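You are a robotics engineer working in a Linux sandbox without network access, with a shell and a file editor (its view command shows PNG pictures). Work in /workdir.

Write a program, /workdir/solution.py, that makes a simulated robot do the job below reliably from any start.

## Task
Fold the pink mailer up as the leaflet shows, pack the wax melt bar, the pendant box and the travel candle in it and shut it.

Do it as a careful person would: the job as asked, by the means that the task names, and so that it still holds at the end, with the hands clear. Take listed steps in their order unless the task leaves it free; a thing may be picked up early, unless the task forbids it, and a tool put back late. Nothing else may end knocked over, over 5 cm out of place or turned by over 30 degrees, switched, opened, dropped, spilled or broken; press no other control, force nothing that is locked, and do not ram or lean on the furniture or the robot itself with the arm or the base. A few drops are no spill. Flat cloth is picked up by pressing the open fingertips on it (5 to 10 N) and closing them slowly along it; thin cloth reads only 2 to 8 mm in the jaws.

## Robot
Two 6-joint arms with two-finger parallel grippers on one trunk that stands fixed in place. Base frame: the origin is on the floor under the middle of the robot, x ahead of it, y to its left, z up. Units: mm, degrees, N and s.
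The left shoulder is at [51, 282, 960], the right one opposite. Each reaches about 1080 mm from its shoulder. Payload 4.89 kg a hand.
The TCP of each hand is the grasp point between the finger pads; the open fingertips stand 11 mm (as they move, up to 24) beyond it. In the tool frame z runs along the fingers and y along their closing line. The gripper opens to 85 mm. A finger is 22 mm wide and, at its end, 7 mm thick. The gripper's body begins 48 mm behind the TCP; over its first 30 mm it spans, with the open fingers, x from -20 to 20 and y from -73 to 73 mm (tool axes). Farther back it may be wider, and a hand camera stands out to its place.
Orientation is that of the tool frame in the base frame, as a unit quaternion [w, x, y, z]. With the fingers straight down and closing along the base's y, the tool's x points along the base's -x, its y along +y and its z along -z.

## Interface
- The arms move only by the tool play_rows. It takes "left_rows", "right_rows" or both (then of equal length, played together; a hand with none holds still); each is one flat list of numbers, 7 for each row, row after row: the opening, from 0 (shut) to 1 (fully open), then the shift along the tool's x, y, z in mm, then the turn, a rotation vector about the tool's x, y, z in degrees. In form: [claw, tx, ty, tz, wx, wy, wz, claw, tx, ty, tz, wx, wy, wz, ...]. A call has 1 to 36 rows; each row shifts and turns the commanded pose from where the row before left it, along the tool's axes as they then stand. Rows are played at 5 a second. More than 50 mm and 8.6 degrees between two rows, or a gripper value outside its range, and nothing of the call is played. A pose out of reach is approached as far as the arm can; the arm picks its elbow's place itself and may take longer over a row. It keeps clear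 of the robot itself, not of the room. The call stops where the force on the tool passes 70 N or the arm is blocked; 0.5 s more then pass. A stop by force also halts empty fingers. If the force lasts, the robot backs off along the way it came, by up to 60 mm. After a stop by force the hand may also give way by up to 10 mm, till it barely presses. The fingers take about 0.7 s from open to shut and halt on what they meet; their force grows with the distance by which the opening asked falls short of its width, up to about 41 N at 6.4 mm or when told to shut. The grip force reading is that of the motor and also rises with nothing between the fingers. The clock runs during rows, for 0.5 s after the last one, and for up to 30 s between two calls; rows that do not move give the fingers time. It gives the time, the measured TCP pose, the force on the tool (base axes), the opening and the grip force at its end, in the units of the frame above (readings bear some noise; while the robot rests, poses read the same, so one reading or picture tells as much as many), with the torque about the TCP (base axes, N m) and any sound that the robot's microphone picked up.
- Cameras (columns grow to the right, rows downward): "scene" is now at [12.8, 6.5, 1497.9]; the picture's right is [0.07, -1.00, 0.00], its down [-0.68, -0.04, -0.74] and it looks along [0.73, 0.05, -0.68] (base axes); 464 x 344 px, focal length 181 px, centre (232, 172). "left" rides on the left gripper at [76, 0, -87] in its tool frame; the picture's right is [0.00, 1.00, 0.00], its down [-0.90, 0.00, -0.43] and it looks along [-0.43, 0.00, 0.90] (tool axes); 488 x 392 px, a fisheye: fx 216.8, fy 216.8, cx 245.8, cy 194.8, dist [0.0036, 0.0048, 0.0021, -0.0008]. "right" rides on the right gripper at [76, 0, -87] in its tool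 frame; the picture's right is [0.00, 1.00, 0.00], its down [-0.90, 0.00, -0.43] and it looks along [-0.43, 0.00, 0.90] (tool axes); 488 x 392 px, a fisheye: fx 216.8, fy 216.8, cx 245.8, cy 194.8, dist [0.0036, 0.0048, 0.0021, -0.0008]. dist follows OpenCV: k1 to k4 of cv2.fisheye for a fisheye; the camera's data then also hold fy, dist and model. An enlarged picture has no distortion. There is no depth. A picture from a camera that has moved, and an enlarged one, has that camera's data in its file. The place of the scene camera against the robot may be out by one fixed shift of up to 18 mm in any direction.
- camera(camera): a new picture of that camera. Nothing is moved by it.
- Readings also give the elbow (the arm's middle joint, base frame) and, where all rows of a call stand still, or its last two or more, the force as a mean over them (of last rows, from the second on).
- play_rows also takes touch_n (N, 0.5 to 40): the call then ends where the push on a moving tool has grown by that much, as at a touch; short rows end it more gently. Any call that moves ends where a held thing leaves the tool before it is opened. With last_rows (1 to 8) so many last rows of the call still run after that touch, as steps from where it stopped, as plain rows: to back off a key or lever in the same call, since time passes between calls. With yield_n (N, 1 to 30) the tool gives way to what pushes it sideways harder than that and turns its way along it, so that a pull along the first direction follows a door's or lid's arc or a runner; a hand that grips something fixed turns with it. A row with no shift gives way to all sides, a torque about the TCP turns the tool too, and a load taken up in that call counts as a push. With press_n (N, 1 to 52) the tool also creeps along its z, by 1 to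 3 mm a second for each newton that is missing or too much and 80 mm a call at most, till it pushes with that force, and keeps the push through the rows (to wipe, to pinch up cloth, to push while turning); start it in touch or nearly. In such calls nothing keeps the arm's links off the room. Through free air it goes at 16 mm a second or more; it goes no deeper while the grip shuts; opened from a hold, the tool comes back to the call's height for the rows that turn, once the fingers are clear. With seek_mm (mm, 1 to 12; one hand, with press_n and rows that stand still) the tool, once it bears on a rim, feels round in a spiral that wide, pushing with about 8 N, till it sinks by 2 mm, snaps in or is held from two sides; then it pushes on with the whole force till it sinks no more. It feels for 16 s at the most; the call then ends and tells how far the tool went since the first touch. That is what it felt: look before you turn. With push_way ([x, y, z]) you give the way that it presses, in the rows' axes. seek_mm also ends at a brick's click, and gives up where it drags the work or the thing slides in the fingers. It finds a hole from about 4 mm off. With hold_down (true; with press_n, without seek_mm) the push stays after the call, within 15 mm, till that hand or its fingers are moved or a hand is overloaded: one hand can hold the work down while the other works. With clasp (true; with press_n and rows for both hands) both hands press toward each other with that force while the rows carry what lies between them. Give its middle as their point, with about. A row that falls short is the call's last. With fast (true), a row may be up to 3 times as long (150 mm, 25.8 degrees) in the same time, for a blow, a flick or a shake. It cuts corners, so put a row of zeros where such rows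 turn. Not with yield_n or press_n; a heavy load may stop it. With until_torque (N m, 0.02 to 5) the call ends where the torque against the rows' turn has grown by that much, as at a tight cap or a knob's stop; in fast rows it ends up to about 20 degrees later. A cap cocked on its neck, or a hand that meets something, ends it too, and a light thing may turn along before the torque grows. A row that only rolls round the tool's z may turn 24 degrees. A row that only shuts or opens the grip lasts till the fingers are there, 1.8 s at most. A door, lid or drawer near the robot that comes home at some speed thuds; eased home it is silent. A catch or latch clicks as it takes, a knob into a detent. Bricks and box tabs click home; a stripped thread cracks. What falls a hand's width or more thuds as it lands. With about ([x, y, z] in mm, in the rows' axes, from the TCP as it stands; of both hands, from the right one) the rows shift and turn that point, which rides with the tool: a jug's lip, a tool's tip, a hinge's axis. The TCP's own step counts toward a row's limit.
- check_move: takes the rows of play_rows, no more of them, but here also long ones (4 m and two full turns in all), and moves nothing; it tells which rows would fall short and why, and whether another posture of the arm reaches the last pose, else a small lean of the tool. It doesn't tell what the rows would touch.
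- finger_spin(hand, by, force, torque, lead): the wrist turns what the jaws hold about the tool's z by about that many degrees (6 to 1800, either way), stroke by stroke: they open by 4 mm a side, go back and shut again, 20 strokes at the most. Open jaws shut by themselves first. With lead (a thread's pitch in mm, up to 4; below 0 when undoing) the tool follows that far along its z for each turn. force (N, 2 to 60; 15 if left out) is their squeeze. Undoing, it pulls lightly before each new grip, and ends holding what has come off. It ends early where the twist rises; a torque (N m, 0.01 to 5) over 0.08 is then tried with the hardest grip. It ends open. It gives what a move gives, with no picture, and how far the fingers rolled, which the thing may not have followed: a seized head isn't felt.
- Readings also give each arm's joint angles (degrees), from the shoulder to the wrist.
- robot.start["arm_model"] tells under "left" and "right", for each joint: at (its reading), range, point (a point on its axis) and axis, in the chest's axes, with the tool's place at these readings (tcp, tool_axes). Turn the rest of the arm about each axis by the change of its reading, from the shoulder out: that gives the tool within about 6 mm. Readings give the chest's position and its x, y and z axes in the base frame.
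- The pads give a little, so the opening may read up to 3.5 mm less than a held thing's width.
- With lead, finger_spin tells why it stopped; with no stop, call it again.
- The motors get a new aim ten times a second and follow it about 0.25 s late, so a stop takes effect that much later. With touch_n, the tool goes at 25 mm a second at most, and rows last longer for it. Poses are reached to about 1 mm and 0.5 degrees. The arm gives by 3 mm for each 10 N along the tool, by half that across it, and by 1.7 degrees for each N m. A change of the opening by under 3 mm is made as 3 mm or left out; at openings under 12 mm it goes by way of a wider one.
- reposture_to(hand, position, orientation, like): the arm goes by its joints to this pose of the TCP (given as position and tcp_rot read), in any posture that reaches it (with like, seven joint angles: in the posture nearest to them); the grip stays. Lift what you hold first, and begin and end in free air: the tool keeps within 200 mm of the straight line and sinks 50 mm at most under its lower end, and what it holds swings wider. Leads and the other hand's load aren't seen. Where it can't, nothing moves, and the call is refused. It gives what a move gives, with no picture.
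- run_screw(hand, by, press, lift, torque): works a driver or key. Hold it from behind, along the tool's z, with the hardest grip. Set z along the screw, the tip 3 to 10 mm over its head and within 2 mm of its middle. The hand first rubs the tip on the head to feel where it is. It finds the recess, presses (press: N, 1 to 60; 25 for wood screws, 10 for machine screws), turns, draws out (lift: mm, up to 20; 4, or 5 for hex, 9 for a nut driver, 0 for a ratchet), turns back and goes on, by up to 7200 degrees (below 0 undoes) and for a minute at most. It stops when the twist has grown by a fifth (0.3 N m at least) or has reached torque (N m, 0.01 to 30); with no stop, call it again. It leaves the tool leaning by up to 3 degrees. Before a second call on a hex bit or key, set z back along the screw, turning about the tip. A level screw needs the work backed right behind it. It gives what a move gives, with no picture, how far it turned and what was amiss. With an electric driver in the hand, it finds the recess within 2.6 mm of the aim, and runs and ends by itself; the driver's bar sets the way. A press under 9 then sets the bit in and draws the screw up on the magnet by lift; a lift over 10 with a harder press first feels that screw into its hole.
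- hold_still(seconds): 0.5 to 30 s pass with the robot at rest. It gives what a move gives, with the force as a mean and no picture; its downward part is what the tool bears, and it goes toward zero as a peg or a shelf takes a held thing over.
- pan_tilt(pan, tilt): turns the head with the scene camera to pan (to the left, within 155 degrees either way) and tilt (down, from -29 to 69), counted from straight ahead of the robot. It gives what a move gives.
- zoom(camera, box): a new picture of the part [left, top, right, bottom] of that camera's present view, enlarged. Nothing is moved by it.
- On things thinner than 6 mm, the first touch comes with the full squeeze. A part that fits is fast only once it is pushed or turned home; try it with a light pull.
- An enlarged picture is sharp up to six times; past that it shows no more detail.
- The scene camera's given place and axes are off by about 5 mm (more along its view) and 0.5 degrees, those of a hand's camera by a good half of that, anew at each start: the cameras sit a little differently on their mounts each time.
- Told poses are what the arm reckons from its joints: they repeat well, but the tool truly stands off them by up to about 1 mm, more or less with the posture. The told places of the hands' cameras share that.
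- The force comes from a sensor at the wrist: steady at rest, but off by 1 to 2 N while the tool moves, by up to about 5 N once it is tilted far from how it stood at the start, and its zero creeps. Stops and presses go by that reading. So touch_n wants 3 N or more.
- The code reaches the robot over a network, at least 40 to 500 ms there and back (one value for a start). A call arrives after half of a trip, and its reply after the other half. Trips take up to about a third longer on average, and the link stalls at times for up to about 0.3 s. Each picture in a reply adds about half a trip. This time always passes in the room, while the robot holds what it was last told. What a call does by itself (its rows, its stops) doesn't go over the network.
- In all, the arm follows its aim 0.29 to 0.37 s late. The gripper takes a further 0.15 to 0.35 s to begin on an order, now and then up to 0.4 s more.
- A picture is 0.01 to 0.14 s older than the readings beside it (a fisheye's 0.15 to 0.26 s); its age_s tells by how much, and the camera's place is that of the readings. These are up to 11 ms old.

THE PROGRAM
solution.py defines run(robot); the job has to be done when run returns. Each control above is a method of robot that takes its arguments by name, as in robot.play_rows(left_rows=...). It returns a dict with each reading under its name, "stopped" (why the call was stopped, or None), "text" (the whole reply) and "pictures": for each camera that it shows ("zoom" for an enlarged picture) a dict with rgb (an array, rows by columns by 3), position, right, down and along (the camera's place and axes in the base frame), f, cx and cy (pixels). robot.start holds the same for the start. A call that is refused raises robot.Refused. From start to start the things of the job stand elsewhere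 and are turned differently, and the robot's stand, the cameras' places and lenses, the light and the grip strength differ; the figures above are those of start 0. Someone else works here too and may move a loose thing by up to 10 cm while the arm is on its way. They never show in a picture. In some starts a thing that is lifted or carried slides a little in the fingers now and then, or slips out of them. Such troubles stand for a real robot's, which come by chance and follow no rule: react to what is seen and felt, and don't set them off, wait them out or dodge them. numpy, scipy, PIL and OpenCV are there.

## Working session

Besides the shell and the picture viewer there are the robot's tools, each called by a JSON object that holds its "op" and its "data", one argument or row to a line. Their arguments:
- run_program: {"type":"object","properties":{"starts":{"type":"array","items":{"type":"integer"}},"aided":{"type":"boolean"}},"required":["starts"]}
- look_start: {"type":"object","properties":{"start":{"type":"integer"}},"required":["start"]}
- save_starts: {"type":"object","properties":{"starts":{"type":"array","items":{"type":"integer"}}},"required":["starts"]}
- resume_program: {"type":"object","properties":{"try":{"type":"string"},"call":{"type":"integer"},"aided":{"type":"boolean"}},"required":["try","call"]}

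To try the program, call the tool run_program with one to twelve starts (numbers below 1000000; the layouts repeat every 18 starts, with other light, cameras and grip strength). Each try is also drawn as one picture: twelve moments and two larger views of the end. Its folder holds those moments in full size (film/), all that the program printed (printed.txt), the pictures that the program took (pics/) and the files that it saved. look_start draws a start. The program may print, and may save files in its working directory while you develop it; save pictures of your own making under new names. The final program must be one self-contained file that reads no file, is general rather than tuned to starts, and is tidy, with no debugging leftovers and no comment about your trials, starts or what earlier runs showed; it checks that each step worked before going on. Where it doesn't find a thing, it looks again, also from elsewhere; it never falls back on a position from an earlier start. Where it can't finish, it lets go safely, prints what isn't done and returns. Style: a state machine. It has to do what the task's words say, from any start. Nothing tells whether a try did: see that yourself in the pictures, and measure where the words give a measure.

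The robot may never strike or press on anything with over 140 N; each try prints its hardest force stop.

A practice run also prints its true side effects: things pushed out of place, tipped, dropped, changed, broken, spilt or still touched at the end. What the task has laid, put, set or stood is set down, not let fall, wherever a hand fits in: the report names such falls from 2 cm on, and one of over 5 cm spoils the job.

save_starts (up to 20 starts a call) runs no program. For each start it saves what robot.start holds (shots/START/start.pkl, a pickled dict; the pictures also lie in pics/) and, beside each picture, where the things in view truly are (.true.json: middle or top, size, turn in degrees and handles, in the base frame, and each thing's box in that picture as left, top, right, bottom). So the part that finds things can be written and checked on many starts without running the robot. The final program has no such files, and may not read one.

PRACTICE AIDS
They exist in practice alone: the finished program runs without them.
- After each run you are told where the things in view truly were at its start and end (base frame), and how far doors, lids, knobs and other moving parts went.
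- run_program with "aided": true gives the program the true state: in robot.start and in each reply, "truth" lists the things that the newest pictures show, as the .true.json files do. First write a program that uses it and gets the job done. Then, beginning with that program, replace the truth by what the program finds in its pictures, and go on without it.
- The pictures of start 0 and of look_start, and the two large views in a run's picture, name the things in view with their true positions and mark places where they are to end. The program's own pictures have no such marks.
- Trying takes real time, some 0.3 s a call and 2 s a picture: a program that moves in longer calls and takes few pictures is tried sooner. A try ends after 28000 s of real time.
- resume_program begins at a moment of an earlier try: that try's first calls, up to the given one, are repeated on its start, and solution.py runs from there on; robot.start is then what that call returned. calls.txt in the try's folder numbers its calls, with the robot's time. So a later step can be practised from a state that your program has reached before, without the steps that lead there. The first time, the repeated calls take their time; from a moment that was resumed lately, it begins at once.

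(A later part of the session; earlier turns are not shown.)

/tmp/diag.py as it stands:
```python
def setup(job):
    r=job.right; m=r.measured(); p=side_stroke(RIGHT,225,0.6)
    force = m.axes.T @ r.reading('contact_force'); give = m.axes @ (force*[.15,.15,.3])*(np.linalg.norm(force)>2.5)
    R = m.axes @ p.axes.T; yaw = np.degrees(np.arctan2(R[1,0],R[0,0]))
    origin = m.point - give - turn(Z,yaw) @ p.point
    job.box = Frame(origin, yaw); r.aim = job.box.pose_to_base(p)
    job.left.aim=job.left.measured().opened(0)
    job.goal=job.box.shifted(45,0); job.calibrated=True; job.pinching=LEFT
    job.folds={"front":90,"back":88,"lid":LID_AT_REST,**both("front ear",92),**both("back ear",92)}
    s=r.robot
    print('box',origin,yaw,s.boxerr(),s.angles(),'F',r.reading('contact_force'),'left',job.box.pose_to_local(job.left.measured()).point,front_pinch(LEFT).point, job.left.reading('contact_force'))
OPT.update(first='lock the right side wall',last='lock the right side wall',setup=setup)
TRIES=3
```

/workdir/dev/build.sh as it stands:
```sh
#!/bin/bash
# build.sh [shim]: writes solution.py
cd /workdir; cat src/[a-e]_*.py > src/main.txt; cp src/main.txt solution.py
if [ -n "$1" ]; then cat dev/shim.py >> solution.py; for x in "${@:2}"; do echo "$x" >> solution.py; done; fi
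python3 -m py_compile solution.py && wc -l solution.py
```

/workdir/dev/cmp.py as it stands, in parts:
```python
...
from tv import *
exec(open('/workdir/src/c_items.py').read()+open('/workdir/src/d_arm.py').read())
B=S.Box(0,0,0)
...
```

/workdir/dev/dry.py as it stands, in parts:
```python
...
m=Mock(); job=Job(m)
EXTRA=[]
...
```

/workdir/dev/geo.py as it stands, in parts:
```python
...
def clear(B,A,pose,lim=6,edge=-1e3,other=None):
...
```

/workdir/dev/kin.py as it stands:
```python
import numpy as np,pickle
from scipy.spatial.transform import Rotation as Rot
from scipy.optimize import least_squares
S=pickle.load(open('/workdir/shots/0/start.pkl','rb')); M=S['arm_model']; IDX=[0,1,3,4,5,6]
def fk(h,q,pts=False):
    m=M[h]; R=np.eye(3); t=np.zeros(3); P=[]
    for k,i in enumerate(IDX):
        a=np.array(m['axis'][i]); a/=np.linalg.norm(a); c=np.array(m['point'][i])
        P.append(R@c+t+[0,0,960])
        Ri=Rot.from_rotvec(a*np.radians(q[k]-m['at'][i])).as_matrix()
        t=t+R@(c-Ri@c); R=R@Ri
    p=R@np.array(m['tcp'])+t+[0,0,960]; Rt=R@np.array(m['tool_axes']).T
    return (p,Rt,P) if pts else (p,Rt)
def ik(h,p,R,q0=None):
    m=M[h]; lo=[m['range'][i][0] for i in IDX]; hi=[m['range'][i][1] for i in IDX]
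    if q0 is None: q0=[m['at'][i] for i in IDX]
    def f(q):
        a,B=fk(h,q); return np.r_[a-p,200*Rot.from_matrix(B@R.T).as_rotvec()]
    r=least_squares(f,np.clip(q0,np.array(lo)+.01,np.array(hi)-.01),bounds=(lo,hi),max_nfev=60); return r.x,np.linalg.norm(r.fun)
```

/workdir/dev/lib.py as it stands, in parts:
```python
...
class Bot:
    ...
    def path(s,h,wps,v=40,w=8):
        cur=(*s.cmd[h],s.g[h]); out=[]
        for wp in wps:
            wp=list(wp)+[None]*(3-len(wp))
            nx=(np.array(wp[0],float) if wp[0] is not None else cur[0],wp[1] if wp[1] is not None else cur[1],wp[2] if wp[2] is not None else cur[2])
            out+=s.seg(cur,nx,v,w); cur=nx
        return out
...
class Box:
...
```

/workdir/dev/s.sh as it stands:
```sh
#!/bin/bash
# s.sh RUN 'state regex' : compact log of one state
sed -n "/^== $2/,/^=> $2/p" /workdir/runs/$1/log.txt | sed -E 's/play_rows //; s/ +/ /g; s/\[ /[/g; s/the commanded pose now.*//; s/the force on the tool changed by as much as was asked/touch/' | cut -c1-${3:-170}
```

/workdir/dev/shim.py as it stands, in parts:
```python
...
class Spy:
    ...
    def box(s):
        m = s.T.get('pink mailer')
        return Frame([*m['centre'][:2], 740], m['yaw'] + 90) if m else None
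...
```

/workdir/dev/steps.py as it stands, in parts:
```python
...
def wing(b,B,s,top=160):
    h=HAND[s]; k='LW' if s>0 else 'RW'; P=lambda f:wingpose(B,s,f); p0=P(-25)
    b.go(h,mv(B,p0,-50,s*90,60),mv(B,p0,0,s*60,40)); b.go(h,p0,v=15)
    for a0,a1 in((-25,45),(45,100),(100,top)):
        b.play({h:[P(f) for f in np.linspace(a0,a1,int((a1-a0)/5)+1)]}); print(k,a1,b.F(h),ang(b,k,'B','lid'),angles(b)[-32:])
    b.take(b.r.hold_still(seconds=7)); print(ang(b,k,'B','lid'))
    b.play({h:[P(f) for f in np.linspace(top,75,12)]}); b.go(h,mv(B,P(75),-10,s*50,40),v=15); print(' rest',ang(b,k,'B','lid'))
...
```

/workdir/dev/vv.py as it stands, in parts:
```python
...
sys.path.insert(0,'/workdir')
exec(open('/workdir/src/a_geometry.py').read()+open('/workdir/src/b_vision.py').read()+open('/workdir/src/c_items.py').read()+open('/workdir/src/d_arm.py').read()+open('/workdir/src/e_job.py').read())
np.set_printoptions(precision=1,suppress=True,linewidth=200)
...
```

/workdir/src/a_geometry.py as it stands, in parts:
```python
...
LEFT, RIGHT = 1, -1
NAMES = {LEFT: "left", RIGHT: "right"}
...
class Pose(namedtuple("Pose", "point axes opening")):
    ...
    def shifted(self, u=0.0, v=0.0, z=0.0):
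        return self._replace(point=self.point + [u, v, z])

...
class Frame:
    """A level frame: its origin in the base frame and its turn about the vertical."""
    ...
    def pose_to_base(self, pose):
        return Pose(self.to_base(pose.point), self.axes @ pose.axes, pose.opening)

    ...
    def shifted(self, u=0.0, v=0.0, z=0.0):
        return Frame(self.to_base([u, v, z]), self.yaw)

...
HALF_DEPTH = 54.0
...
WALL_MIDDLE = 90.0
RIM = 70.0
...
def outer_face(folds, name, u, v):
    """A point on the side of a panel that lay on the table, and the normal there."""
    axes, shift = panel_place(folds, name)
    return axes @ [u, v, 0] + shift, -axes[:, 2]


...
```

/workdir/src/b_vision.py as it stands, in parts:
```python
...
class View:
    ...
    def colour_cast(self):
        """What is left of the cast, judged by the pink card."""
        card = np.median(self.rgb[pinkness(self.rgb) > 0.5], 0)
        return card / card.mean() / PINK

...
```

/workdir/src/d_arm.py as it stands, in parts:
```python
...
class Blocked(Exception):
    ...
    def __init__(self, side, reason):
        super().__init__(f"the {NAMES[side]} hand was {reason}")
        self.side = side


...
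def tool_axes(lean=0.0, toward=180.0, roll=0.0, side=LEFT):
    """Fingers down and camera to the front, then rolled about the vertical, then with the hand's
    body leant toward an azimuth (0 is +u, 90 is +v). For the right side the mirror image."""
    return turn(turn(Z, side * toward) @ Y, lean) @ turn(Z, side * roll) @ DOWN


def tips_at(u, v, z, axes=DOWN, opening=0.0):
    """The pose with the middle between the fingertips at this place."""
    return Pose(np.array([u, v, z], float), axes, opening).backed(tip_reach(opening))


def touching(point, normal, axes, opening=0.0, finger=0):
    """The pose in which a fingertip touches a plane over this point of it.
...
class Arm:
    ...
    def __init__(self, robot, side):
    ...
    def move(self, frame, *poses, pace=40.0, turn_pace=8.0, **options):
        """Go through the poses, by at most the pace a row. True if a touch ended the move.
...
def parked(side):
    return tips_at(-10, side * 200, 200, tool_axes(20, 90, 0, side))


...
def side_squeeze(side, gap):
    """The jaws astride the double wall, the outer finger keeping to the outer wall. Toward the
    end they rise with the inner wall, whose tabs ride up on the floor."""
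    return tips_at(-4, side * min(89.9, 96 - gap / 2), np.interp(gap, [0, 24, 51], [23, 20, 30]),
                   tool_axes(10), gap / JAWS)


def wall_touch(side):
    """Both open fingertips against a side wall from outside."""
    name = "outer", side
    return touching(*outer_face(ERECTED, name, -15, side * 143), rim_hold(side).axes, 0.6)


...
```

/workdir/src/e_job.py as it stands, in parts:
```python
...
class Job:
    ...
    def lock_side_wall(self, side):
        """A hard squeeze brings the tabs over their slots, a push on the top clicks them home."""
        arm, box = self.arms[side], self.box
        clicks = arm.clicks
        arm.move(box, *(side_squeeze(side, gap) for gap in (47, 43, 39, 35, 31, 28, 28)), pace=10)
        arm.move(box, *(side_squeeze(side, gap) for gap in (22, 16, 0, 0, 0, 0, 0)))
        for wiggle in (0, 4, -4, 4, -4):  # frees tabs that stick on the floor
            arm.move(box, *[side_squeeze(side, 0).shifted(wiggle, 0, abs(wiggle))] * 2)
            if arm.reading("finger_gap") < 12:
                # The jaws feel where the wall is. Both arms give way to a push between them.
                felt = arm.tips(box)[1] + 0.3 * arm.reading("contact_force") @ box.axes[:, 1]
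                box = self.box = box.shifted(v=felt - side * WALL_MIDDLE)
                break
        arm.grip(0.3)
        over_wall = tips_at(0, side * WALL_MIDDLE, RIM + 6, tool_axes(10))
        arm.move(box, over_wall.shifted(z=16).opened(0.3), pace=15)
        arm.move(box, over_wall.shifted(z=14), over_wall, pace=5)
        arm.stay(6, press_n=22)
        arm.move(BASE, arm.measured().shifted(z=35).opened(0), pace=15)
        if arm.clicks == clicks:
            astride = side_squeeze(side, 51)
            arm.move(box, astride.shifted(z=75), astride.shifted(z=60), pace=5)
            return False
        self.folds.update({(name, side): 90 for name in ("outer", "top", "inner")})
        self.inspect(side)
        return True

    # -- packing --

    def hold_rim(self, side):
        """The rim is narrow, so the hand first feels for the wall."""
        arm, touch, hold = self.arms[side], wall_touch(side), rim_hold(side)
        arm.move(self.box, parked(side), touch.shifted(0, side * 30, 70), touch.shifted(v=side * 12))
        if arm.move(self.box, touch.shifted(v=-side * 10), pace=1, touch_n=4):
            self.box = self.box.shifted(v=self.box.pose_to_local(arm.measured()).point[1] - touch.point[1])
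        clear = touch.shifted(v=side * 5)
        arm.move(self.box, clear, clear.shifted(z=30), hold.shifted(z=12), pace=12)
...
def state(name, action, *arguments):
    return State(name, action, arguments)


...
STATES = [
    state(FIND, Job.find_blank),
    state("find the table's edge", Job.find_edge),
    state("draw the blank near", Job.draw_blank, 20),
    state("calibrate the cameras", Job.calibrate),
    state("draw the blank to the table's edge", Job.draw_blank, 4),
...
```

```bash
cd /workdir && for r in runs/04[1-9]_* ; do [ -f $r/log.txt ] || continue; b=$(sed -n '/^== roll the right/,/^=> roll the right/p' $r/log.txt | grep -o ' B=[0-9]*' | tr -d ' B=' | tr '\n' ' '); p=$(grep '^=> fold the right front ear' $r/log.txt | grep -o ' B=[0-9]*'| tr '\n' ' '); l=$(sed -n '/^== lock the right/,/^=> lock the right/p' $r/log.txt | grep -o ' B=[0-9]*' | tr -d ' B=' | tr '\n' ' '); echo "$(basename $r) before$p roll: $b lock: $l" | cut -c1-170; done
```

```text
041_start109 before B=85  roll: 85 85 85 85 85 85 85 86 86  lock: 86 86 86 86 86 86 86 86 88 88 88 
041_start128 before B=81  roll: 81 82 82 82 82 82 82 83 83  lock: 84 84 84 84 84 84 84 84 88 88 88 
041_start148 before B=86  roll: 86 86 86 86 86 86 86 86 86  lock: 86 86 86 86 86 86 86 86 86 88 88 88 
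041_start23 before B=86  roll: 86 86 86 86 86 86 86 86 86  lock: 86 86 86 86 86 86 86 86 88 88 88 
041_start46 before B=85  roll: 85 85 85 85 85 85 85 86 86  lock: 86 86 86 86 86 86 86 86 88 88 88 
041_start67 before B=85  roll: 85 86 85 85 85 85 85 86 86  lock: 86 86 86 86 86 86 86 86 88 88 88 
041_start75 before B=86  roll: 86 87 87 87 87 87 87 87 87  lock: 87 86 86 86 86 86 86 86 88 88 88 
041_start98 before B=85  roll: 85 85 85 85 85 85 85 86 86  lock: 86 86 86 86 86 86 86 86 88 88 88 
042_start75 before roll:  lock: 
043_start186 before B=84  roll: 84 86 85 85 85 85 85 86 86 86  lock: 86 86 86 86 86 86 86 86 88 88 88 
043_start205 before B=84  roll: 84 84 84 84 84 84 84 84 84 84  lock: 85 85 85 85 85 85 85 85 88 88 88 
043_start225 before B=84  roll: 84 85 84 84 84 84 84 85 85 85  lock: 86 86 86 86 86 86 86 86 88 88 88 
043_start246 before B=86  B=86  roll: 86 87 86 86 86 86 86 86 86 86  lock: 86 86 86 86 86 86 86 86 88 88 88 
043_start266 before B=86  roll: 86 86 86 86 86 86 86 86 86 86  lock: 87 86 86 86 86 86 86 86 88 88 88 
043_start285 before B=85  roll: 85 86 86 86 86 86 86 86 86 86  lock: 86 86 86 86 86 86 86 86 86 86 86 86 86 86 86 86 86 86 88 88 88 
043_start291 before B=86  roll: 86 87 86 86 86 86 86 86 86 86  lock: 86 86 86 86 86 86 86 86 88 88 88 
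043_start307 before B=86  roll: 86 86 86 86 86 86 86 86 86 86  lock: 86 86 86 86 86 86 86 86 88 88 88 
044_start205 before roll:  lock: 
045_start205 before roll:  lock: 
046_start205 before roll:  lock: 
047_start225 before B=84  roll: 84 84 85 85 85 85 85 85 85 85 85  lock: 86 86 86 86 86 86 86 86 88 88 88 
047_start360 before B=86  roll: 86 87 87 87 87 87 87 87 87 87  lock: 87 87 87 87 87 87 87 87 88 88 88 
047_start380 before B=85  roll: 85 85 86 86 86 86 86 86 86 86 86  lock: 86 86 86 86 86 86 86 86 88 88 88 
047_start400 before B=85  roll: 85 85 85 85 85 85 85 86 86 86  lock: 86 86 86 86 86 86 86 86 86 88 88 88 
047_start419 before B=86  roll: 86 86 87 87 87 87 87 87 87 87  lock: 87 87 87 86 86 86 86 86 88 88 88 
047_start440 before B=84  roll: 84 85 85 85 85 85 85 85 85 85  lock: 86 86 86 86 86 86 86 86 86 88 88 88 
047_start459 before B=86  roll: 86 87 86 86 86 86 86 86 86 86  lock: 87 87 87 87 87 87 87 87 87 88 88 88 
047_start479 before B=84  roll: 84 86 86 86 86 86 86 86 86 86  lock: 86 86 86 86 86 86 86 86 88 88 88 
047_start502 before B=86  roll: 86 86 87 87 87 87 87 87 87 87  lock: 87 87 87 87 87 87 87 87 87 87 87 81 79 79 80 80 80 81 81 77 77 77 77 78 78 78 78 78 78 71 71 72 72 72
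047_start521 before B=86  roll: 86 86 85 85 85 85 85 86 86 86  lock: 86 86 86 86 86 86 86 86 88 88 88 
048_start502 before roll:  lock: 
049_start502 before roll:  lock: 
```

```bash
cd /workdir && r=$(ls runs | grep ^047 | head -1); dev/s.sh $r 'roll the right' 200; dev/s.sh $r 'lock the right' 200; cat dev/dry.py | head -60; sed -n 1,60p dev/geo.py
```

```text
== roll the right side wall over (after call 101)
 102 317s l 2r tips[-56.8 45.3 37.5] F[0.8 -0.1 1.5] gap 3.2 grip 18 | LFE=91 RFE=94 LBE=94 RBE=95? F=89 B=84 lid=-12
 103 322s r 16r tips[14.3 -87.3 74.6] F[-0.2 -0.1 0.8] gap 0.0 grip 19 | LFE=91 RFE=94 LBE=94 RBE=95 F=89 B=84 lid=-12
 104 326s r 16r tips[14. -87.4 58.8] F[-0.9 -0.2 2.6] gap 0.0 grip 19 touch_n=8 | LFE=91 RFE=94 LBE=94 RBE=95 F=89 B=85 lid=-12
 105 328s r 6r tips[14.4 -87.3 83.5] F[0.5 -0.5 -0.2] gap 0.0 grip 18 | LFE=91 RFE=94 LBE=94 RBE=95 F=89 B=85 lid=-12
 106 332s r 16r tips[-61.5 -263.7 -32.3] F[1.9 0.3 2.2] gap 0.0 grip 18 | LFE=91 RFE=94 LBE=94 RBE=95? F=89 B=85 lid=-12
 107 334s r 5r tips[-35.5 -214.2 -32.7] F[2.6 0. 1.4] gap 0.0 grip 18 | LFE=91 RFE=94 LBE=94 RBE=95? F=89 B=85 lid=-12?
 108 342s r 36r tips[-3.6 -60.1 110.1] F[0.2 -1.4 2.3] gap 0.0 grip 18 | LFE=91 RFE=94 LBE=94 RBE=95 F=89 B=85? RO=90 RT=35 RI=13 lid=-12
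 109 346s r 13r tips[-4.1 -85.3 100. ] F[0.9 -0.5 2.8] gap 51.9 grip 0 | LFE=91 RFE=94 LBE=94 RBE=95 F=89 B=85? RO=90 RT=38 RI=11 lid=-12
 110 354s r 35r tips[-3.9 -75.9 37.9] F[0. -0.1 3.5] gap 49.6 grip 0 | LFE=91 RFE=94 LBE=94 RBE=94 F=89 B=85 RO=90 RT=95 RI=34 lid=-12?
 111 354s camera | LFE=91 RFE=94 LBE=94 RBE=94 F=89 B=85 RO=90 RT=95 RI=34 lid=-12?
=> roll the right side wall over: True 354s real 723 LFE=91 RFE=94 LBE=94 RBE=94 F=89 B=85 RO=90 RT=95 RI=34 lid=-12? box [622. 190.] 0 z742 t1 err [0.2 3.2 -0.4] -0.8
== lock the right side wall (after call 111)
 112 358s r 8r tips[-4.1 -83.2 17.2] F[0.2 -3.2 1.1] gap 28.0 grip 3 | LFE=91 RFE=91 LBE=94 RBE=91 F=89 B=86 RO=90 RT=98 RI=63 lid=-12?
 113 360s r 7r tips[-3.4 -91.3 17.2] F[-1.4 -6. 6. ] gap 9.7 grip 23 | LFE=91 RFE=90 LBE=94 RBE=90 F=89 B=86 RO=90 RT=70 RI=110 lid=-12?
 114 361s r 1r tips[-3.4 -91.2 17.2] F[-0.8 -4.8 5.1] gap 9.7 grip 23 | LFE=91 RFE=90 LBE=94 RBE=90 F=89 B=86 RO=90 RT=70 RI=110 lid=-12?
 115 363s r 1r tips[-3.8 -86.8 15.3] F[0.7 0.1 0.3] gap 25.6 grip 0 | LFE=91 RFE=90 LBE=94 RBE=90 F=89 B=86 RO=90 RT=78 RI=101 lid=-12?
 116 365s r 6r tips[-0.9 -90.1 92.1] F[0.1 -0.6 0.1] gap 25.6 grip 0 | LFE=91 RFE=90 LBE=94 RBE=90 F=89 B=86? RO=90 RT=79 RI=100 lid=-12
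 117 367s r 4r tips[0.1 -90. 76. ] F[-0.3 -0.6 0.3] gap 0.0 grip 16 | LFE=91 RFE=90 LBE=94 RBE=90 F=89 B=86? RO=90 RT=79 RI=100 lid=-12
 118 369s r 6r tips[1.1 -88.4 71. ] F[-7.4 -2.5 21.2] gap 0.0 grip 13 press_n=22 | LFE=91 RFE=90 LBE=94 RBE=90 F=89 B=86? RO=90 RT=91 RI=89 lid=-12 heard: click, click
 119 370s r 3r tips[0.5 -90.1 101.9] F[0.9 -0.4 -0.4] gap 0.0 grip 17 | LFE=91 RFE=90 LBE=94 RBE=90 F=89 B=86? RO=90 RT=90 RI=89 lid=-12
 SHORT [-0.7 -1.6 -4.2]
 120 374s r 14r tips[10. -106.5 229.8] F[0.3 -0.7 -0.1] gap 0.0 grip 16 | LFE=91 RFE=90 LBE=94 RBE=90? F=89 B=88 RO=90? RT=90? RI=89? lid=-12
 121 374s camera | LFE=91 RFE=90 LBE=94 RBE=90? F=89 B=88 RO=90? RT=90? RI=89? lid=-12
 align [621.7 188.6 739.6] -0.8 moved [-0.4 -1.9 0. ] share 0.73
=> lock the right side wall: True 374s real 770 LFE=91 RFE=90 LBE=94 RBE=90? F=89 B=88 RO=90? RT=90? RI=89? lid=-12 box [622. 191.] 0 z742 t1 err [-0.3 -0.5 -0.4] -0.8
"""kinematic dry run: reach, joint jumps, extents, clearance against the model"""
import sys,json; sys.path.insert(0,'/workdir/dev')
import kin, geo, pickle
exec(open('/workdir/src/main.txt').read())
np.set_printoptions(precision=0,suppress=True,linewidth=200)
K=int(sys.argv[1]); CLEAR=len(sys.argv)>2
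T={}
for n in('scene','left','right'):
    for t in json.load(open(f'/workdir/shots/{K}/pics/000_{n}.true.json'))['things']: T[t['name']]=t
MAP={'front':'F','back':'B','lid':'lid','tuck':'T'}
for s,S in((1,'L'),(-1,'R')):
    for a,b in(('front ear','FE'),('back ear','BE'),('wing','W'),('outer','O'),('top','T'),('inner','I')): MAP[a,s]=S+b
class Mock:
    class Refused(Exception): pass
    def __init__(s):
        s.start=pickle.load(open(f'/workdir/shots/{K}/start.pkl','rb')); s.t=0; s.n=0; s.pics=0
        s.p={h:(np.array(s.start[h+'_position']),geo.q2R(s.start[h+'_tcp_rot']),1.) for h in('left','right')}
        s.q={h:np.array(s.start[h+'_joint angles'])[kin.IDX] for h in('left','right')}; s.ext=[0,0]; s.state=''; s.log={}
    def reply(s,stop=None):
        r={'text':'heard: click','stopped':stop,'pictures':{'left':None,'right':None}}
        for h,(p,R,g) in s.p.items(): r.update({h+'_position':p,h+'_tcp_rot':geo.R2q(R),h+'_finger_gap':max(3,g*85),h+'_contact_force':[0,0,0],h+'_grip_force':30})
        return r
    def note(s,k,v,t):
        if v>s.log.get(k,(-1e9,))[0]: s.log[k]=(v,t)
    def play_rows(s,**kw):
        h='left' if 'left_rows' in kw else 'right'; rows=np.reshape(kw[h+'_rows'],(-1,7)); s.n+=1; s.t+=.8+.2*len(rows); assert len(rows)<=36
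        for i,r in enumerate(rows):
            assert np.linalg.norm(r[1:4])<=50 and np.linalg.norm(r[4:])<=8.6 and 0<=r[0]<=1,r
            p,R,g=s.p[h]; p=p+R@r[1:4]; R=R@turn(r[4:],1); s.p[h]=(p,R,r[0]); q,e=kin.ik(h,p,R,s.q[h]); jump=np.abs(q-s.q[h]).max(); s.q[h]=q
            if e>1: s.note(h+' short',e,f'call {s.n} {p} {q}')
            if jump>16: s.note(h+' jump',jump,f'call {s.n} {p} {q}')
            if abs(q[2])<22: s.note(h+' straight',-abs(q[2]),f'call {s.n} {p}')
            P=np.array(kin.fk(h,q,True)[2]); s.ext=[min(s.ext[0],P[3:,1].min()),max(s.ext[1],P[3:,1].max())]
            if CLEAR and job.box is not None and np.linalg.norm(r[1:4])>9:
                B=geo.Box(*job.box.origin[:2],job.box.yaw); o=s.p['right' if h=='left' else 'left']
                for w in geo.clear(B,{MAP[k]:v for k,v in job.folds.items()},s.p[h],6,600-B.o[0],o).split():
                    n,d=w.split('='); 
                    if float(d)<(25 if 'hand' in n else 6): s.note(h+' '+n.split(':')[0],-float(d),f'{n} call {s.n} row {i+1}/{len(rows)} {B.inv(p+R[:,2]*tip_reach(r[0]))}')
            if 'touch_n' in kw and 'draw' in s.state and (p+R[:,2]*tip_reach(r[0]))[2]<743: return s.reply('as was asked')
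            if 'touch_n' in kw and ('set the box' in s.state or 'rim' in s.state) and i==11: return s.reply('as was asked')
            if 'touch_n' in kw and 'front wall' in s.state and i==3: return s.reply('as was asked')
            if 'touch_n' in kw and 'lay' in s.state and abs(r[3])<2 and i==8: return s.reply('as was asked')
        return s.reply()
    def hold_still(s,seconds): s.t+=seconds; return s.reply()
    def camera(s,camera): s.pics+=1; s.t+=.5; return s.reply()
    def check_move(s,**kw):
        p,R,g=s.p['right']; q=s.q['right']
        for r in np.reshape(kw['right_rows'],(-1,7)):
            p=p+R@r[1:4]; R=R@turn(r[4:],1); q,e=kin.ik('right',p,R,q)
            if e>1: return {'text':'short'}
        return {'text':'ok'}
class View:
    def __init__(s,*a): pass
    def shows_pink(s,f,p): return np.zeros(len(p),bool)
align=lambda v,f,*a,**k:(f,1)
def spot_blank(s,*a):
    if s.box is None: t=T['pink mailer']; s.box=Frame([*t['centre'][:2],740],t['yaw']+90)
    return True
Job.spot_blank=spot_blank; Job.measure_fold=lambda j,side,n:(j.inspect(side),j.folds[n])[1]
find_table_edge=lambda v,b:(Frame([600,200,740],0),1)
"""offline model: box panels + gripper, clearance and drawing (box frame, z from table)"""
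import sys; sys.path.insert(0,'/workdir/dev')
from lib import *
def mir(P): return [(u,-v) for u,v in P]
def arc(c,r,a0,a1,n=5): return [(c[0]+r*np.cos(a),c[1]+r*np.sin(a)) for a in np.radians(np.linspace(a0,a1,n))]
EAR=[(56.5,89.5),(119,89.5),(118,115),(104,140),(56.5,140)]
WING=[(122,82),(217,82),(196,141),(166,141),(148,128),(132,106)]
PAN={'floor':(None,None,None,[(-54,-93.5),(54,-93.5),(54,93.5),(-54,93.5)]),
 'F':('floor',(-54,0),(-1,0),[(-54,-91),(-54,91),(-122,91)]+arc((-122,0),10,90,-90)+[(-122,-91)]),
 'B':('floor',(54,0),(1,0),[(54,-91),(121.5,-91),(121.5,91),(54,91)]),
 'lid':('B',(121.5,0),(1,0),[(121.5,-82.5),(226.5,-82.5),(226.5,82.5),(121.5,82.5)]),
 'T':('lid',(226.5,0),(1,0),[(226.5,-77.5)]+arc((266,-57.5),20,-90,0)+arc((266,57.5),20,0,90)+[(226.5,77.5)])}
for S,s in(('L',1),('R',-1)):
    m=lambda P:[(u,v*s) for u,v in P]
    PAN[S+'FE']=('F',(0,89.5*s),(0,s),m([(-u,v) for u,v in EAR]))
    PAN[S+'BE']=('B',(0,89.5*s),(0,s),m(EAR))
    PAN[S+'W']=('lid',(0,82*s),(0,s),m(WING))
    PAN[S+'O']=('floor',(0,93.5*s),(0,s),m([(-55.5,93.5),(55.5,93.5),(55.5,161),(-55.5,161)]))
    PAN[S+'T']=(S+'O',(0,161*s),(0,s),m([(-52,161),(52,161),(52,168.3),(-52,168.3)]))
    PAN[S+'I']=(S+'T',(0,168.3*s),(0,s),m([(-52,168.3),(52,168.3),(48.5,234),(-48.5,234)]))
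def poses(A):
    T={'floor':(np.eye(3),np.zeros(3))}
    for k,(par,h,d,_) in PAN.items():
        if par:
            R=rot(np.cross([*d,0],[0,0,1]),A.get(k,0)); c=np.array([*h,1.5]); Rp,tp=T[par]
            T[k]=(Rp@R,Rp@(c-R@c)+tp)
    return T
def polys(A):
    T=poses(A); return {k:np.array([[u,v,1.5] for u,v in PAN[k][3]])@T[k][0].T+T[k][1] for k in PAN}
def parts(g):
    """convex parts as corner lists, tool axes from the TCP"""
    w=g*42.5; t=tipd(g); out={}
    def prism(name,yz,x0,x1): out[name]=np.array([[x,y,z] for x in(x0,x1) for y,z in yz],float)
    for n,s in(('+',1),('-',-1)):
        prism('pad'+n,[(s*w,t),(s*(w+6.4),t),(s*(w+6.4),t-38),(s*w,t-38)],-11,11)
        prism('back'+n,[(s*(w+6.4),t-7),(s*(w+13),t-9),(s*(w+13),t-42),(s*(w+6.4),t-42)],-7,7)
        prism('kn1'+n,[(s*(w+3),t-38),(s*(w+30),t-45),(s*(w*.8+39),t-60),(s*(w*.8+3),t-60)],-13,13)
        prism('kn2'+n,[(s*(w*.8+3),t-60),(s*(w*.8+39),t-60),(s*(62+11*g),24.4-92-10*g),(s*(55+11*g),24.4-112),(s*3,24.4-112)],-19,19)
    prism('palm',[(-30,-50),(30,-50),(37,-100),(-37,-100)],-22,22)
    a=np.arange(10)*np.pi/5
    out['cyl']=np.array([[37.5*np.cos(x),37.5*np.sin(x),z] for z in(-95,-200) for x in a])
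    prism('block',[(-14,-83),(14,-83),(14,-126),(-14,-126)],-54,-30)
    prism('cam',[(-13,-82),(13,-82),(13,-119),(-13,-119)],30,99)
    return out
def surf(C,step=2.):
    n=len(C)//2; P=[]
    def line(a,b): return np.linspace(a,b,max(2,int(np.linalg.norm(a-b)/step)+1))
    for i in range(n):
        j=(i+1)%n
        for a,b in zip(line(C[i],C[i+n])[::2],line(C[j],C[j+n])[::2]): P.append(line(a,b))
        P+=[line(C[i],C[i+n]),line(C[i],C[j]),line(C[i+n],C[j+n])]
    for k in(0,n):
        c=C[k:k+n].mean(0); P+=[line(c,C[k+i]) for i in range(n)]
    return np.vstack(P)
_c={}
def cloud(g):
    g=round(g,2)
    if g not in _c: _c[g]={k:surf(v) for k,v in parts(g).items()}
    return _c[g]
def inbox(B,pose): return B.inv(pose[0]),B.R.T@pose[1],pose[2]
```

```bash
cd /workdir; sed -n 60,110p dev/geo.py; sed -n 60,90p dev/dry.py
```

```text
def inbox(B,pose): return B.inv(pose[0]),B.R.T@pose[1],pose[2]
def dist(P,poly):
    poly=np.array(poly,float); d=np.full(len(P),1e9); ins=np.zeros(len(P),bool)
    for a,b in zip(poly,np.roll(poly,-1,0)):
        t=np.clip((P[:,:2]-a)@(b-a)/((b-a)@(b-a)+1e-9),0,1); d=np.minimum(d,np.linalg.norm(P[:,:2]-a-t[:,None]*(b-a),axis=1))
        if a[1]!=b[1]: ins^=((a[1]>P[:,1])!=(b[1]>P[:,1]))&(P[:,0]<a[0]+(P[:,1]-a[1])*(b[0]-a[0])/(b[1]-a[1]))
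    d[ins]=0
    return np.hypot(d,P[:,2]-1.5)-1.5
def clear(B,A,pose,lim=6,edge=-1e3,other=None):
    p,R,g=inbox(B,pose); T=poses(A); out={}
    for n,C in cloud(g).items():
        P=C@R.T+p
        for k in PAN:
            L=(P-T[k][1])@T[k][0]; L=L[abs(L[:,2]-1.5)<lim+2]
            if len(L):
                d=dist(L,PAN[k][3]).min()
                if d<lim and d<out.get(k,(99,))[0]: out[k]=(d,n)
        m=P[:,0]>edge
        if m.any() and P[m,2].min()<min(lim,out.get('table',(99,))[0]): out['table']=(P[m,2].min(),n)
    if other is not None:
        from scipy.spatial import cKDTree
        q,S,h=inbox(B,other); d=cKDTree(np.vstack(list(cloud(h).values()))[::3]@S.T+q).query(np.vstack(list(cloud(g).values()))[::3]@R.T+p)[0].min()
        if d<60: out['hand']=(d,'')
    return ' '.join(f'{k}:{n}={d:.1f}' for k,(d,n) in out.items())
def draw(B,A,hands,az=200,el=25,sc=.9,size=(400,340),c=(0,0,80)):
    a,e=np.radians([az,el]); f=-np.array([np.cos(e)*np.cos(a),np.cos(e)*np.sin(a),np.sin(e)]); r=unit(np.cross(f,[0,0,1])); d=np.cross(f,r)
    W,H=size; im=np.full((H,W,3),235,np.uint8); Z=np.full((H,W),1e9); X,Y=np.meshgrid(np.arange(W),np.arange(H))
    def face(P,col):
        q=np.c_[(P-c)@r*sc+W/2,(P-c)@d*sc+H/2,(P-c)@f]; m=np.zeros((H,W),np.uint8); qi=np.int32(q[:,:2].round())
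        cv2.fillPoly(m,[qi],1); cv2.polylines(m,[qi],True,2); k=np.linalg.lstsq(np.c_[q[:,:2],np.ones(len(q))],q[:,2],rcond=None)[0]
        z=np.clip(k[0]*X+k[1]*Y+k[2],q[:,2].min(),q[:,2].max())-(m==2); s=(m>0)&(z<Z); Z[s]=z[s]
        n=np.linalg.svd(P-P.mean(0))[2][2]; im[s]=np.array(col)*(.7+.3*abs(n@[.3,.5,.8])); im[s&(m==2)]=np.array(col)*.4
    for k,P in polys(A).items(): face(P,(200,170,255))
    for pose,col in zip(hands,((200,140,90),(90,180,90))):
        p,R,g=inbox(B,pose)
        for C in parts(g).values():
            C=C@R.T+p; n=len(C)//2; face(C[:n],col); face(C[n:],col)
            for i in range(n): face(C[[i,(i+1)%n,(i+1)%n+n,i+n]],col)
    return im
def sheet(ims,cols=4):
    ims=ims+[ims[0]*0]*(-len(ims)%cols); cv2.imwrite('/workdir/view/a.png',np.vstack([np.hstack(ims[i:i+cols]) for i in range(0,len(ims),cols)]))
def tips(g,which='+-'):
    P=parts(g); return np.vstack([P[k+n] for k in('pad','back') for n in which])
def touch(B,P,n,R,g=0,which='+-'):
    """pose whose finger tip touches the plane through P (box frame) with outward normal n, the tip's middle over P"""
    Rb=B.R.T@R; n=np.array(n,float); c=np.array([0,{'+-':0,'+':1,'-':-1}[which]*(g*42.5+3.2),tipd(g)])
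    C=tips(g,which); C=C[C[:,2]>tipd(g)-12]; d=-((C-c)@Rb.T@n).min()
    return (B(*(np.array(P)+n*d))-R@c,R,g)
def onface(A,k,u,v):
    """point of the outer face of panel k (given by its flat place) and the face's normal"""
    R,t=poses(A)[k]; return R@[u,v,0]+t,-R[:,2]
find_table_edge=lambda v,b:(Frame([600,200,740],0),1)
Arm.holds=lambda *a:True
def spot(v,it,region,**k):
    s=job
    if region[2]<10: return region[0]
    if region[1]<50: return s.box.shifted(4,it.end*(ROOM-it.width/2 if 'push' in m.state or it.name not in m.state else 16),3)
    return Frame([*T[it.name]['centre'][:2],744],T[it.name]['yaw'])
m=Mock(); job=Job(m)
EXTRA=[]
for st in STATES+EXTRA:
    m.state=st.name; m.log={}; ok=st.action(job,*st.arguments)
    if m.log or not ok or CLEAR: print(st.name,ok,round(m.t),*(f'\n     {k} {v[0]:.1f} {v[1]}' for k,v in m.log.items()))
    if 'take' in st.name: print('  lean',round(job.lean,1),round(np.degrees(np.arccos(-job.right.aim.axes[2,2]))))
print('layout',K,'time',m.t,'calls',m.n,'pics',m.pics,'wrist y',np.array(m.ext))
```

```bash
cd /workdir && cat > /tmp/bp.py <<'EOF'
import sys; sys.path.insert(0,'/workdir/dev')
import geo, kin, itertools
exec(open('/workdir/src/main.txt').read())
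B=geo.Box(620,190,0); box=Frame([620,190,740],0)
def push(side,angle,ax,h=48,v=76): return touching(*outer_face({"back":angle},"back",HALF_DEPTH+h,side*v),ax)
for lean,toward,roll in itertools.product((50,57,64),(45,55,65),(-40,-18,0,30)):
    ax=tool_axes(lean,toward,roll,RIGHT); out=[]
    for ang,wall in ((76,76),(91,91)):
        A=dict(F=90,B=wall,lid=-13,RBE=94,LBE=94,RFE=92,LFE=92)
        p=box.pose_to_base(push(RIGHT,ang,ax))
        out.append(geo.clear(B,A,tuple(p),25,-20))
    print(lean,toward,roll,' | '.join(out))
EOF
python3 /tmp/bp.py
```

```text
50 45 -40 B:pad+=-0.0 lid:kn2+=1.1 RBE:pad+=5.1 RW:kn1+=-1.5 T:kn2+=9.6 | B:pad+=-0.0 lid:back+=6.2 RBE:pad-=5.3 RW:kn2+=3.2
50 45 -18 B:pad+=0.0 lid:kn1+=1.3 RBE:pad-=4.7 RW:kn2+=-1.5 T:kn2+=11.8 | B:pad+=-0.0 lid:pad+=7.0 RBE:pad-=3.2 RW:pad+=7.2 T:kn2+=24.2
50 45 0 B:pad-=0.0 lid:kn2+=4.0 RBE:pad-=3.3 RW:cam=-0.6 T:kn2+=11.4 | B:pad-=0.0 lid:pad+=8.0 RBE:pad-=4.0 RW:cam=8.6
50 45 30 B:pad-=-0.0 lid:pad-=7.4 RBE:back-=3.2 RW:kn2-=-1.4 | B:pad-=0.0 lid:pad-=7.9 RBE:back-=3.7 RW:kn2-=5.7 T:cam=21.3
50 55 -40 B:pad+=0.0 lid:kn2+=3.5 RBE:pad+=3.7 RW:kn1+=-1.5 T:kn2+=18.9 | B:pad+=-0.0 lid:back+=5.7 RBE:pad+=5.4 RW:kn2+=-1.5
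50 55 -18 B:pad+=0.0 lid:kn1+=3.6 RBE:pad-=5.2 RW:palm=-1.5 T:kn2+=15.8 | B:pad+=-0.0 lid:pad+=6.8 RBE:pad-=3.7 RW:kn2+=4.5
50 55 0 B:pad-=0.0 lid:kn1+=2.5 RBE:pad-=2.6 RW:palm=-1.5 T:kn2+=14.6 | B:pad-=0.0 lid:pad+=7.7 RBE:pad-=3.7 RW:cam=3.9
50 55 30 B:pad-=0.0 lid:pad-=7.3 RBE:back-=2.5 RW:kn2-=-1.4 | B:pad-=-0.0 lid:pad-=8.2 RBE:back-=2.8 RW:kn2-=4.0
50 65 -40 B:back+=0.0 lid:kn1+=3.1 RBE:pad+=2.3 RW:kn1+=-1.5 | B:pad+=-0.0 lid:back+=5.1 RBE:pad+=4.3 RW:kn1+=-1.5
50 65 -18 B:pad+=-0.0 lid:back+=3.9 RBE:pad+=3.0 RW:palm=-1.5 T:kn2+=18.7 | B:pad+=-0.0 lid:back+=6.4 RBE:pad-=4.0 RW:kn2+=-1.5
50 65 0 B:pad+=-0.0 lid:kn1+=3.6 RBE:pad-=2.1 RW:palm=-1.5 T:kn2+=21.5 | B:pad-=-0.0 lid:pad+=6.8 RBE:pad-=3.1 RW:cam=3.2
50 65 30 B:pad-=-0.0 lid:pad+=6.6 RBE:back-=1.9 RW:palm=-1.5 | B:pad-=-0.0 lid:pad-=8.2 RBE:back-=2.0 RW:cam=0.3
57 45 -40 B:pad+=-0.0 lid:back+=5.3 RBE:pad+=5.1 RW:kn2+=-1.5 T:kn2+=20.1 | B:pad+=-0.0 lid:back+=7.0 RBE:pad-=4.8 RW:back+=7.2
57 45 -18 B:pad+=-0.0 lid:back+=6.7 RBE:pad-=4.3 RW:kn2+=0.9 T:kn2+=21.3 | B:pad+=0.0 lid:pad+=7.3 RBE:pad-=2.7 RW:pad+=7.6
57 45 0 B:pad-=0.0 lid:pad+=6.7 RBE:pad-=3.4 RW:cam=2.4 T:kn2+=22.1 | B:pad-=-0.0 lid:pad+=8.3 RBE:pad-=3.9 RW:pad+=9.6
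57 45 30 B:pad-=0.0 lid:pad-=8.5 RBE:back-=3.6 RW:cam=3.8 | B:pad-=-0.0 lid:pad-=8.4 RBE:back-=3.8 RW:pad-=8.8
57 55 -40 B:pad+=0.0 lid:back+=4.9 RBE:pad+=3.9 RW:kn2+=-1.5 | B:pad+=-0.0 lid:back+=6.3 RBE:pad+=5.1 RW:kn2+=-0.2
57 55 -18 B:pad+=0.0 lid:back+=5.9 RBE:pad-=5.0 RW:kn2+=-1.5 | B:pad+=0.0 lid:pad+=7.4 RBE:pad-=3.2 RW:pad+=7.8
57 55 0 B:pad-=-0.0 lid:pad+=5.9 RBE:pad-=2.9 RW:kn2+=2.3 T:kn2+=25.0 | B:pad-=-0.0 lid:pad+=8.3 RBE:pad-=3.6 RW:pad+=8.9
57 55 30 B:pad-=0.0 lid:pad-=8.6 RBE:back-=2.9 RW:cam=0.5 | B:pad-=0.0 lid:pad-=9.0 RBE:back-=2.9 RW:cam=8.8
57 65 -40 B:pad+=0.0 lid:back+=5.1 RBE:pad+=2.6 RW:palm=-1.5 | B:pad+=0.0 lid:back+=5.9 RBE:pad+=4.2 RW:palm=-1.4
57 65 -18 B:pad+=-0.0 lid:back+=4.8 RBE:pad+=3.5 RW:kn2+=-1.5 | B:pad+=0.0 lid:back+=6.8 RBE:pad-=3.7 RW:kn2+=0.0
57 65 0 B:pad+=-0.0 lid:pad+=5.2 RBE:pad-=2.2 RW:kn2+=-1.5 | B:pad-=-0.0 lid:pad+=7.7 RBE:pad-=3.2 RW:pad+=7.9
57 65 30 B:pad-=0.0 lid:pad+=8.1 RBE:back-=2.2 RW:palm=-1.1 | B:pad-=-0.0 lid:pad-=9.3 RBE:back-=2.0 RW:cam=4.8
64 45 -40 B:pad+=0.0 lid:back+=6.0 RBE:pad+=5.0 RW:kn2+=-1.4 | B:pad+=-0.0 lid:back+=7.8 RBE:pad-=4.3 RW:back+=7.9
64 45 -18 B:pad+=0.0 lid:back+=7.4 RBE:pad-=3.9 RW:kn2+=7.2 | B:pad-=-0.0 lid:pad+=7.9 RBE:pad-=2.6 RW:pad+=8.3
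64 45 0 B:pad-=0.0 lid:pad+=7.6 RBE:pad-=3.3 RW:pad+=8.0 | B:pad-=-0.0 lid:pad+=8.3 RBE:pad-=3.7 RW:pad+=10.0
64 45 30 B:pad-=0.0 lid:pad-=9.3 RBE:back-=4.0 RW:cam=8.1 | B:pad-=0.0 lid:pad-=8.8 RBE:back-=3.8 RW:pad-=9.2
64 55 -40 B:pad+=0.0 lid:back+=6.1 RBE:pad+=4.0 RW:kn2+=-1.5 | B:pad+=0.0 lid:back+=7.1 RBE:pad+=4.9 RW:kn2+=5.6
64 55 -18 B:pad+=-0.0 lid:back+=6.5 RBE:pad-=4.7 RW:kn2+=-1.5 | B:pad-=0.0 lid:pad+=8.1 RBE:pad-=2.8 RW:pad+=8.5
64 55 0 B:pad-=-0.0 lid:pad+=7.1 RBE:pad-=2.9 RW:pad+=7.3 | B:pad-=0.0 lid:pad+=8.7 RBE:pad-=3.6 RW:pad+=9.4
64 55 30 B:pad-=-0.0 lid:pad-=9.6 RBE:back-=3.3 RW:cam=5.3 | B:pad-=-0.0 lid:pad-=9.7 RBE:back-=2.9 RW:pad-=10.1
64 65 -40 B:pad+=-0.0 lid:back+=6.6 RBE:pad+=2.9 RW:kn1+=-1.5 | B:pad+=-0.0 lid:back+=6.6 RBE:pad+=4.1 RW:kn2+=-1.5
64 65 -18 B:pad+=-0.0 lid:back+=5.7 RBE:pad+=3.7 RW:palm=-1.5 | B:pad+=0.0 lid:back+=7.4 RBE:pad-=3.4 RW:kn2+=3.8
64 65 0 B:pad-=-0.0 lid:pad+=6.7 RBE:pad-=2.3 RW:palm=-1.4 | B:pad-=0.0 lid:pad+=8.5 RBE:pad-=3.2 RW:pad+=8.7
64 65 30 B:pad-=0.0 lid:pad+=9.2 RBE:back-=2.5 RW:kn2-=6.1 | B:pad-=0.0 lid:pad-=10.1 RBE:back-=1.9 RW:pad-=10.4
```

```bash
cd /workdir && python3 - <<'EOF'
import re
p='src/d_arm.py'; s=open(p).read()
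s=s.replace('''def wall_touch(side):''','''def back_push(side, angle):
    """A finger behind the back wall, come in under the wing."""
    return touching(*outer_face({"back": angle}, "back", HALF_DEPTH + 48, side * 76),
                    tool_axes(62, 50, 0, side))


def wall_touch(side):''')
open(p,'w').write(s)
p='src/e_job.py'; s=open(p).read()
s=s.replace('''        if arm.clicks == clicks:
            astride = side_squeeze(side, 51)
''','''        if arm.clicks == clicks:
            self.square_back_wall(side)
            astride = side_squeeze(side, 51)
''')
s=s.replace('''    # -- packing --
''','''    def square_back_wall(self, side):
        """While the back wall leans out, its ear props the side wall's top up."""
        arm, behind = self.arms[side], back_push(side, 70)
        way_in = [parked(side), behind.shifted(10, side * 130, 90), behind.shifted(10, side * 70)]
        arm.move(self.box, *way_in)
        arm.move(self.box, behind, pace=15)
        arm.move(self.box, back_push(side, 94), pace=1.5, touch_n=4)
        arm.move(self.box, behind, pace=5)
        arm.move(self.box, *reversed(way_in))

    # -- packing --
''')
open(p,'w').write(s)
EOF
dev/build.sh
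cp dev/dry.py /tmp/dry2.py
python3 - <<'EOF'
s=open('/tmp/dry2.py').read()
s=s.replace("class View:\n    def __init__(s,*a): pass","class View:\n    def __init__(s,*a): pass\n    def colour_cast(s): return 1")
s=s.replace("EXTRA=[]\nfor st in STATES+EXTRA:","""names=[s.name for s in STATES]
def sq(job,side):
    arm=job.arms[side]; arm.move(job.box,tips_at(0, side * WALL_MIDDLE, RIM + 35, tool_axes(10))); m.log={}
    job.square_back_wall(side); a=side_squeeze(side,51); arm.move(job.box,a.shifted(z=75)); return False
for side in (LEFT,RIGHT): STATES.insert(names.index(f'lock the {NAMES[side]} side wall')+1,state('SQUARE',sq,side))
for st in STATES[:names.index('set the box on the table')+2]:""")
open('/tmp/dry2.py','w').write(s)
EOF
for k in 15 3 8; do python3 /tmp/dry2.py $k | grep -A4 -E 'SQUARE|layout'; done; python3 /tmp/dry2.py 15 c | grep -A6 SQUARE
```

```text
1433 solution.py
SQUARE False 365
SQUARE False 450
layout 15 time 449.70000000000005 calls 132 pics 21 wrist y [-445.  734.]
SQUARE False 365
SQUARE False 449
layout 3 time 449.30000000000007 calls 132 pics 21 wrist y [-399.  786.]
SQUARE False 365
SQUARE False 449
layout 8 time 448.90000000000003 calls 132 pics 21 wrist y [-399.  786.]
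SQUARE False 365
pass the front wall to the right hand True 380
roll the left side wall over True 413 
     left LI 1.4 LI:back- call 114 row 1/36 [-36. 214. -16.]
lock the left side wall True 431
SQUARE False 450
layout 15 time 449.70000000000005 calls 132 pics 21 wrist y [-445.  734.]
```

```bash
cd /workdir && sed -i "s/last='lock the right side wall'/last='lock the left side wall'/" /tmp/diag.py && dev/build.sh shim "$(cat /tmp/diag.py)"
```

```text
1525 solution.py
```

{"op": "resume_program", "data": {
  "try": "055_start2121",
  "call": 117,
  "aided": true
}}

```text
start 2121: the program ran to its end; ended at 535 s after 55 calls; force stops 0; side effects: none; picture: runs/057_start2121/film.png
truly, at the start (base frame, mm): pink mailer middle [773.0, 167.0, 741.0], turned -83.0 degrees; wax melt bar middle [973.0, -240.0, 752.0], turned -87.0 degrees; pink mailer inside top [777.0, 168.0, 743.0], turned -83.0 degrees; pendant box middle [888.0, -240.0, 752.0], turned -94.0 degrees; travel candle middle [803.0, -239.0, 752.0], turned -84.0 degrees; pink mailer left front ear middle [674.0, 271.0, 741.0], turned to -0.0 degrees (shut 90.0, open 0.0); pink mailer front wall middle [686.0, 157.0, 741.0], turned to 0.0 degrees (shut 90.0, open 0.0); pink mailer left outer wall middle [758.0, 294.0, 741.0], turned to -0.0 degrees (shut 90.0, open 0.0); pink mailer left wall top middle [754.0, 331.0, 741.0], turned to 0.0 degrees (shut 90.0, open 0.0); pink mailer left inner wall middle [750.0, 368.0, 741.0], turned to 0.0 degrees (shut 90.0, open 0.0); pink mailer right front ear middle [700.0, 44.0, 741.0], turned to -0.0 degrees (shut 90.0, open 0.0); pink mailer left back ear middle [846.0, 291.0, 741.0], turned to 0.0 degrees (shut 90.0, open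 0.0); pink mailer back wall middle [861.0, 178.0, 741.0], turned to -0.0 degrees (shut 90.0, open 0.0); pink mailer right outer wall middle [788.0, 41.0, 741.0], turned to -0.0 degrees (shut 90.0, open 0.0); pink mailer right wall top middle [792.0, 4.0, 741.0], turned to 0.0 degrees (shut 90.0, open 0.0); pink mailer right back ear middle [872.0, 64.0, 741.0], turned to 0.0 degrees (shut 90.0, open 0.0)
truly, at the end (base frame, mm): pink mailer middle [645.0, 189.0, 741.0], turned -95.0 degrees; wax melt bar middle [973.0, -240.0, 752.0], turned -87.0 degrees; pink mailer inside top [649.0, 188.0, 743.0], turned -95.0 degrees; pendant box middle [888.0, -240.0, 752.0], turned -94.0 degrees; travel candle middle [803.0, -239.0, 752.0], turned -84.0 degrees; pink mailer left front ear middle [599.0, 282.0, 782.0], turned to 91.5 degrees (shut 90.0, open 0.0); pink mailer right lid wing middle [703.0, 76.0, 860.0], turned to 0.0 degrees (shut 90.0, open 0.0); pink mailer front wall middle [571.0, 195.0, 768.0], turned to 52.9 degrees (shut 90.0, open 0.0); pink mailer tuck flap middle [732.0, 181.0, 941.0], turned to 0.0 degrees (shut 90.0, open 0.0); pink mailer lid middle [712.0, 182.0, 860.0], turned to -12.6 degrees (shut 90.0, open 0.0); pink mailer left lid wing middle [722.0, 289.0, 860.0], turned to 0.0 degrees (shut 90.0, open 0.0); pink mailer left back ear middle [683.0, 274.0, 775.0], turned to 93.5 degrees (shut 90.0, open 0.0); pink mailer right front ear middle [582.0, 104.0, 782.0], turned to 90.3 degrees (shut 90.0, open 0.0); pink mailer left outer wall middle [656.0, 316.0, 742.0], turned to 0.1 degrees (shut 90.0, open 0.0); pink mailer right inner wall middle [632.0, 47.0, 791.0], turned to 62.3 degrees (shut 90.0, open 0.0); pink mailer left wall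 top middle [660.0, 353.0, 742.0], turned to 0.3 degrees (shut 90.0, open 0.0)
truly, parts that move: pink mailer left front ear turns from 90 (shut) to 0 (open) degrees: -0 at the start, -0 to 91.6 on the way, 91.5 at the end; pink mailer front wall turns from 90 (shut) to 0 (open) degrees: 0 at the start, 0 to 92.1 on the way, 52.9 at the end; pink mailer left outer wall turns from 90 (shut) to 0 (open) degrees: -0 at the start, -0 to 0.6 on the way, 0.1 at the end; pink mailer left wall top turns from 90 (shut) to 0 (open) degrees: 0 at the start, 0 to 0.3 on the way, 0.3 at the end; pink mailer left inner wall turns from 90 (shut) to 0 (open) degrees: 0 at the start, 0 to 0.2 on the way, 0.2 at the end; pink mailer right front ear turns from 90 (shut) to 0 (open) degrees: -0 at the start, -0 to 126.5 on the way, 90.3 at the end; pink mailer left back ear turns from 90 (shut) to 0 (open) degrees: 0 at the start, 0 to 93.6 on the way, 93.5 at the end; pink mailer back wall turns from 90 (shut) to 0 (open) degrees: -0 at the start, -0 to 92.3 on the way, 88.8 at the end
box [623.7 188.9 741.4] 0.03290727746750558 box [623. 189.] 0 z742 t1 err [ 0.7 -0.1  1.4] 0.0 LFE=92 RFE=91 LBE=94 F=89 B=83 RO=90 RT=88 RI=44 lid=-12 F [-0.1  1.2  1.2] left [-55.2  58.6  59.1] [-54.   58.3  59.7] [ 0.2  2.2 -0.5]
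Did not manage to lock the right side wall (try 1).
Did not manage to lock the right side wall (try 2).
Did not manage to lock the right side wall (try 3).
Not done: lock the right side wall; pass the front wall to the right hand; roll the left side wall over; lock the left side wall.
```

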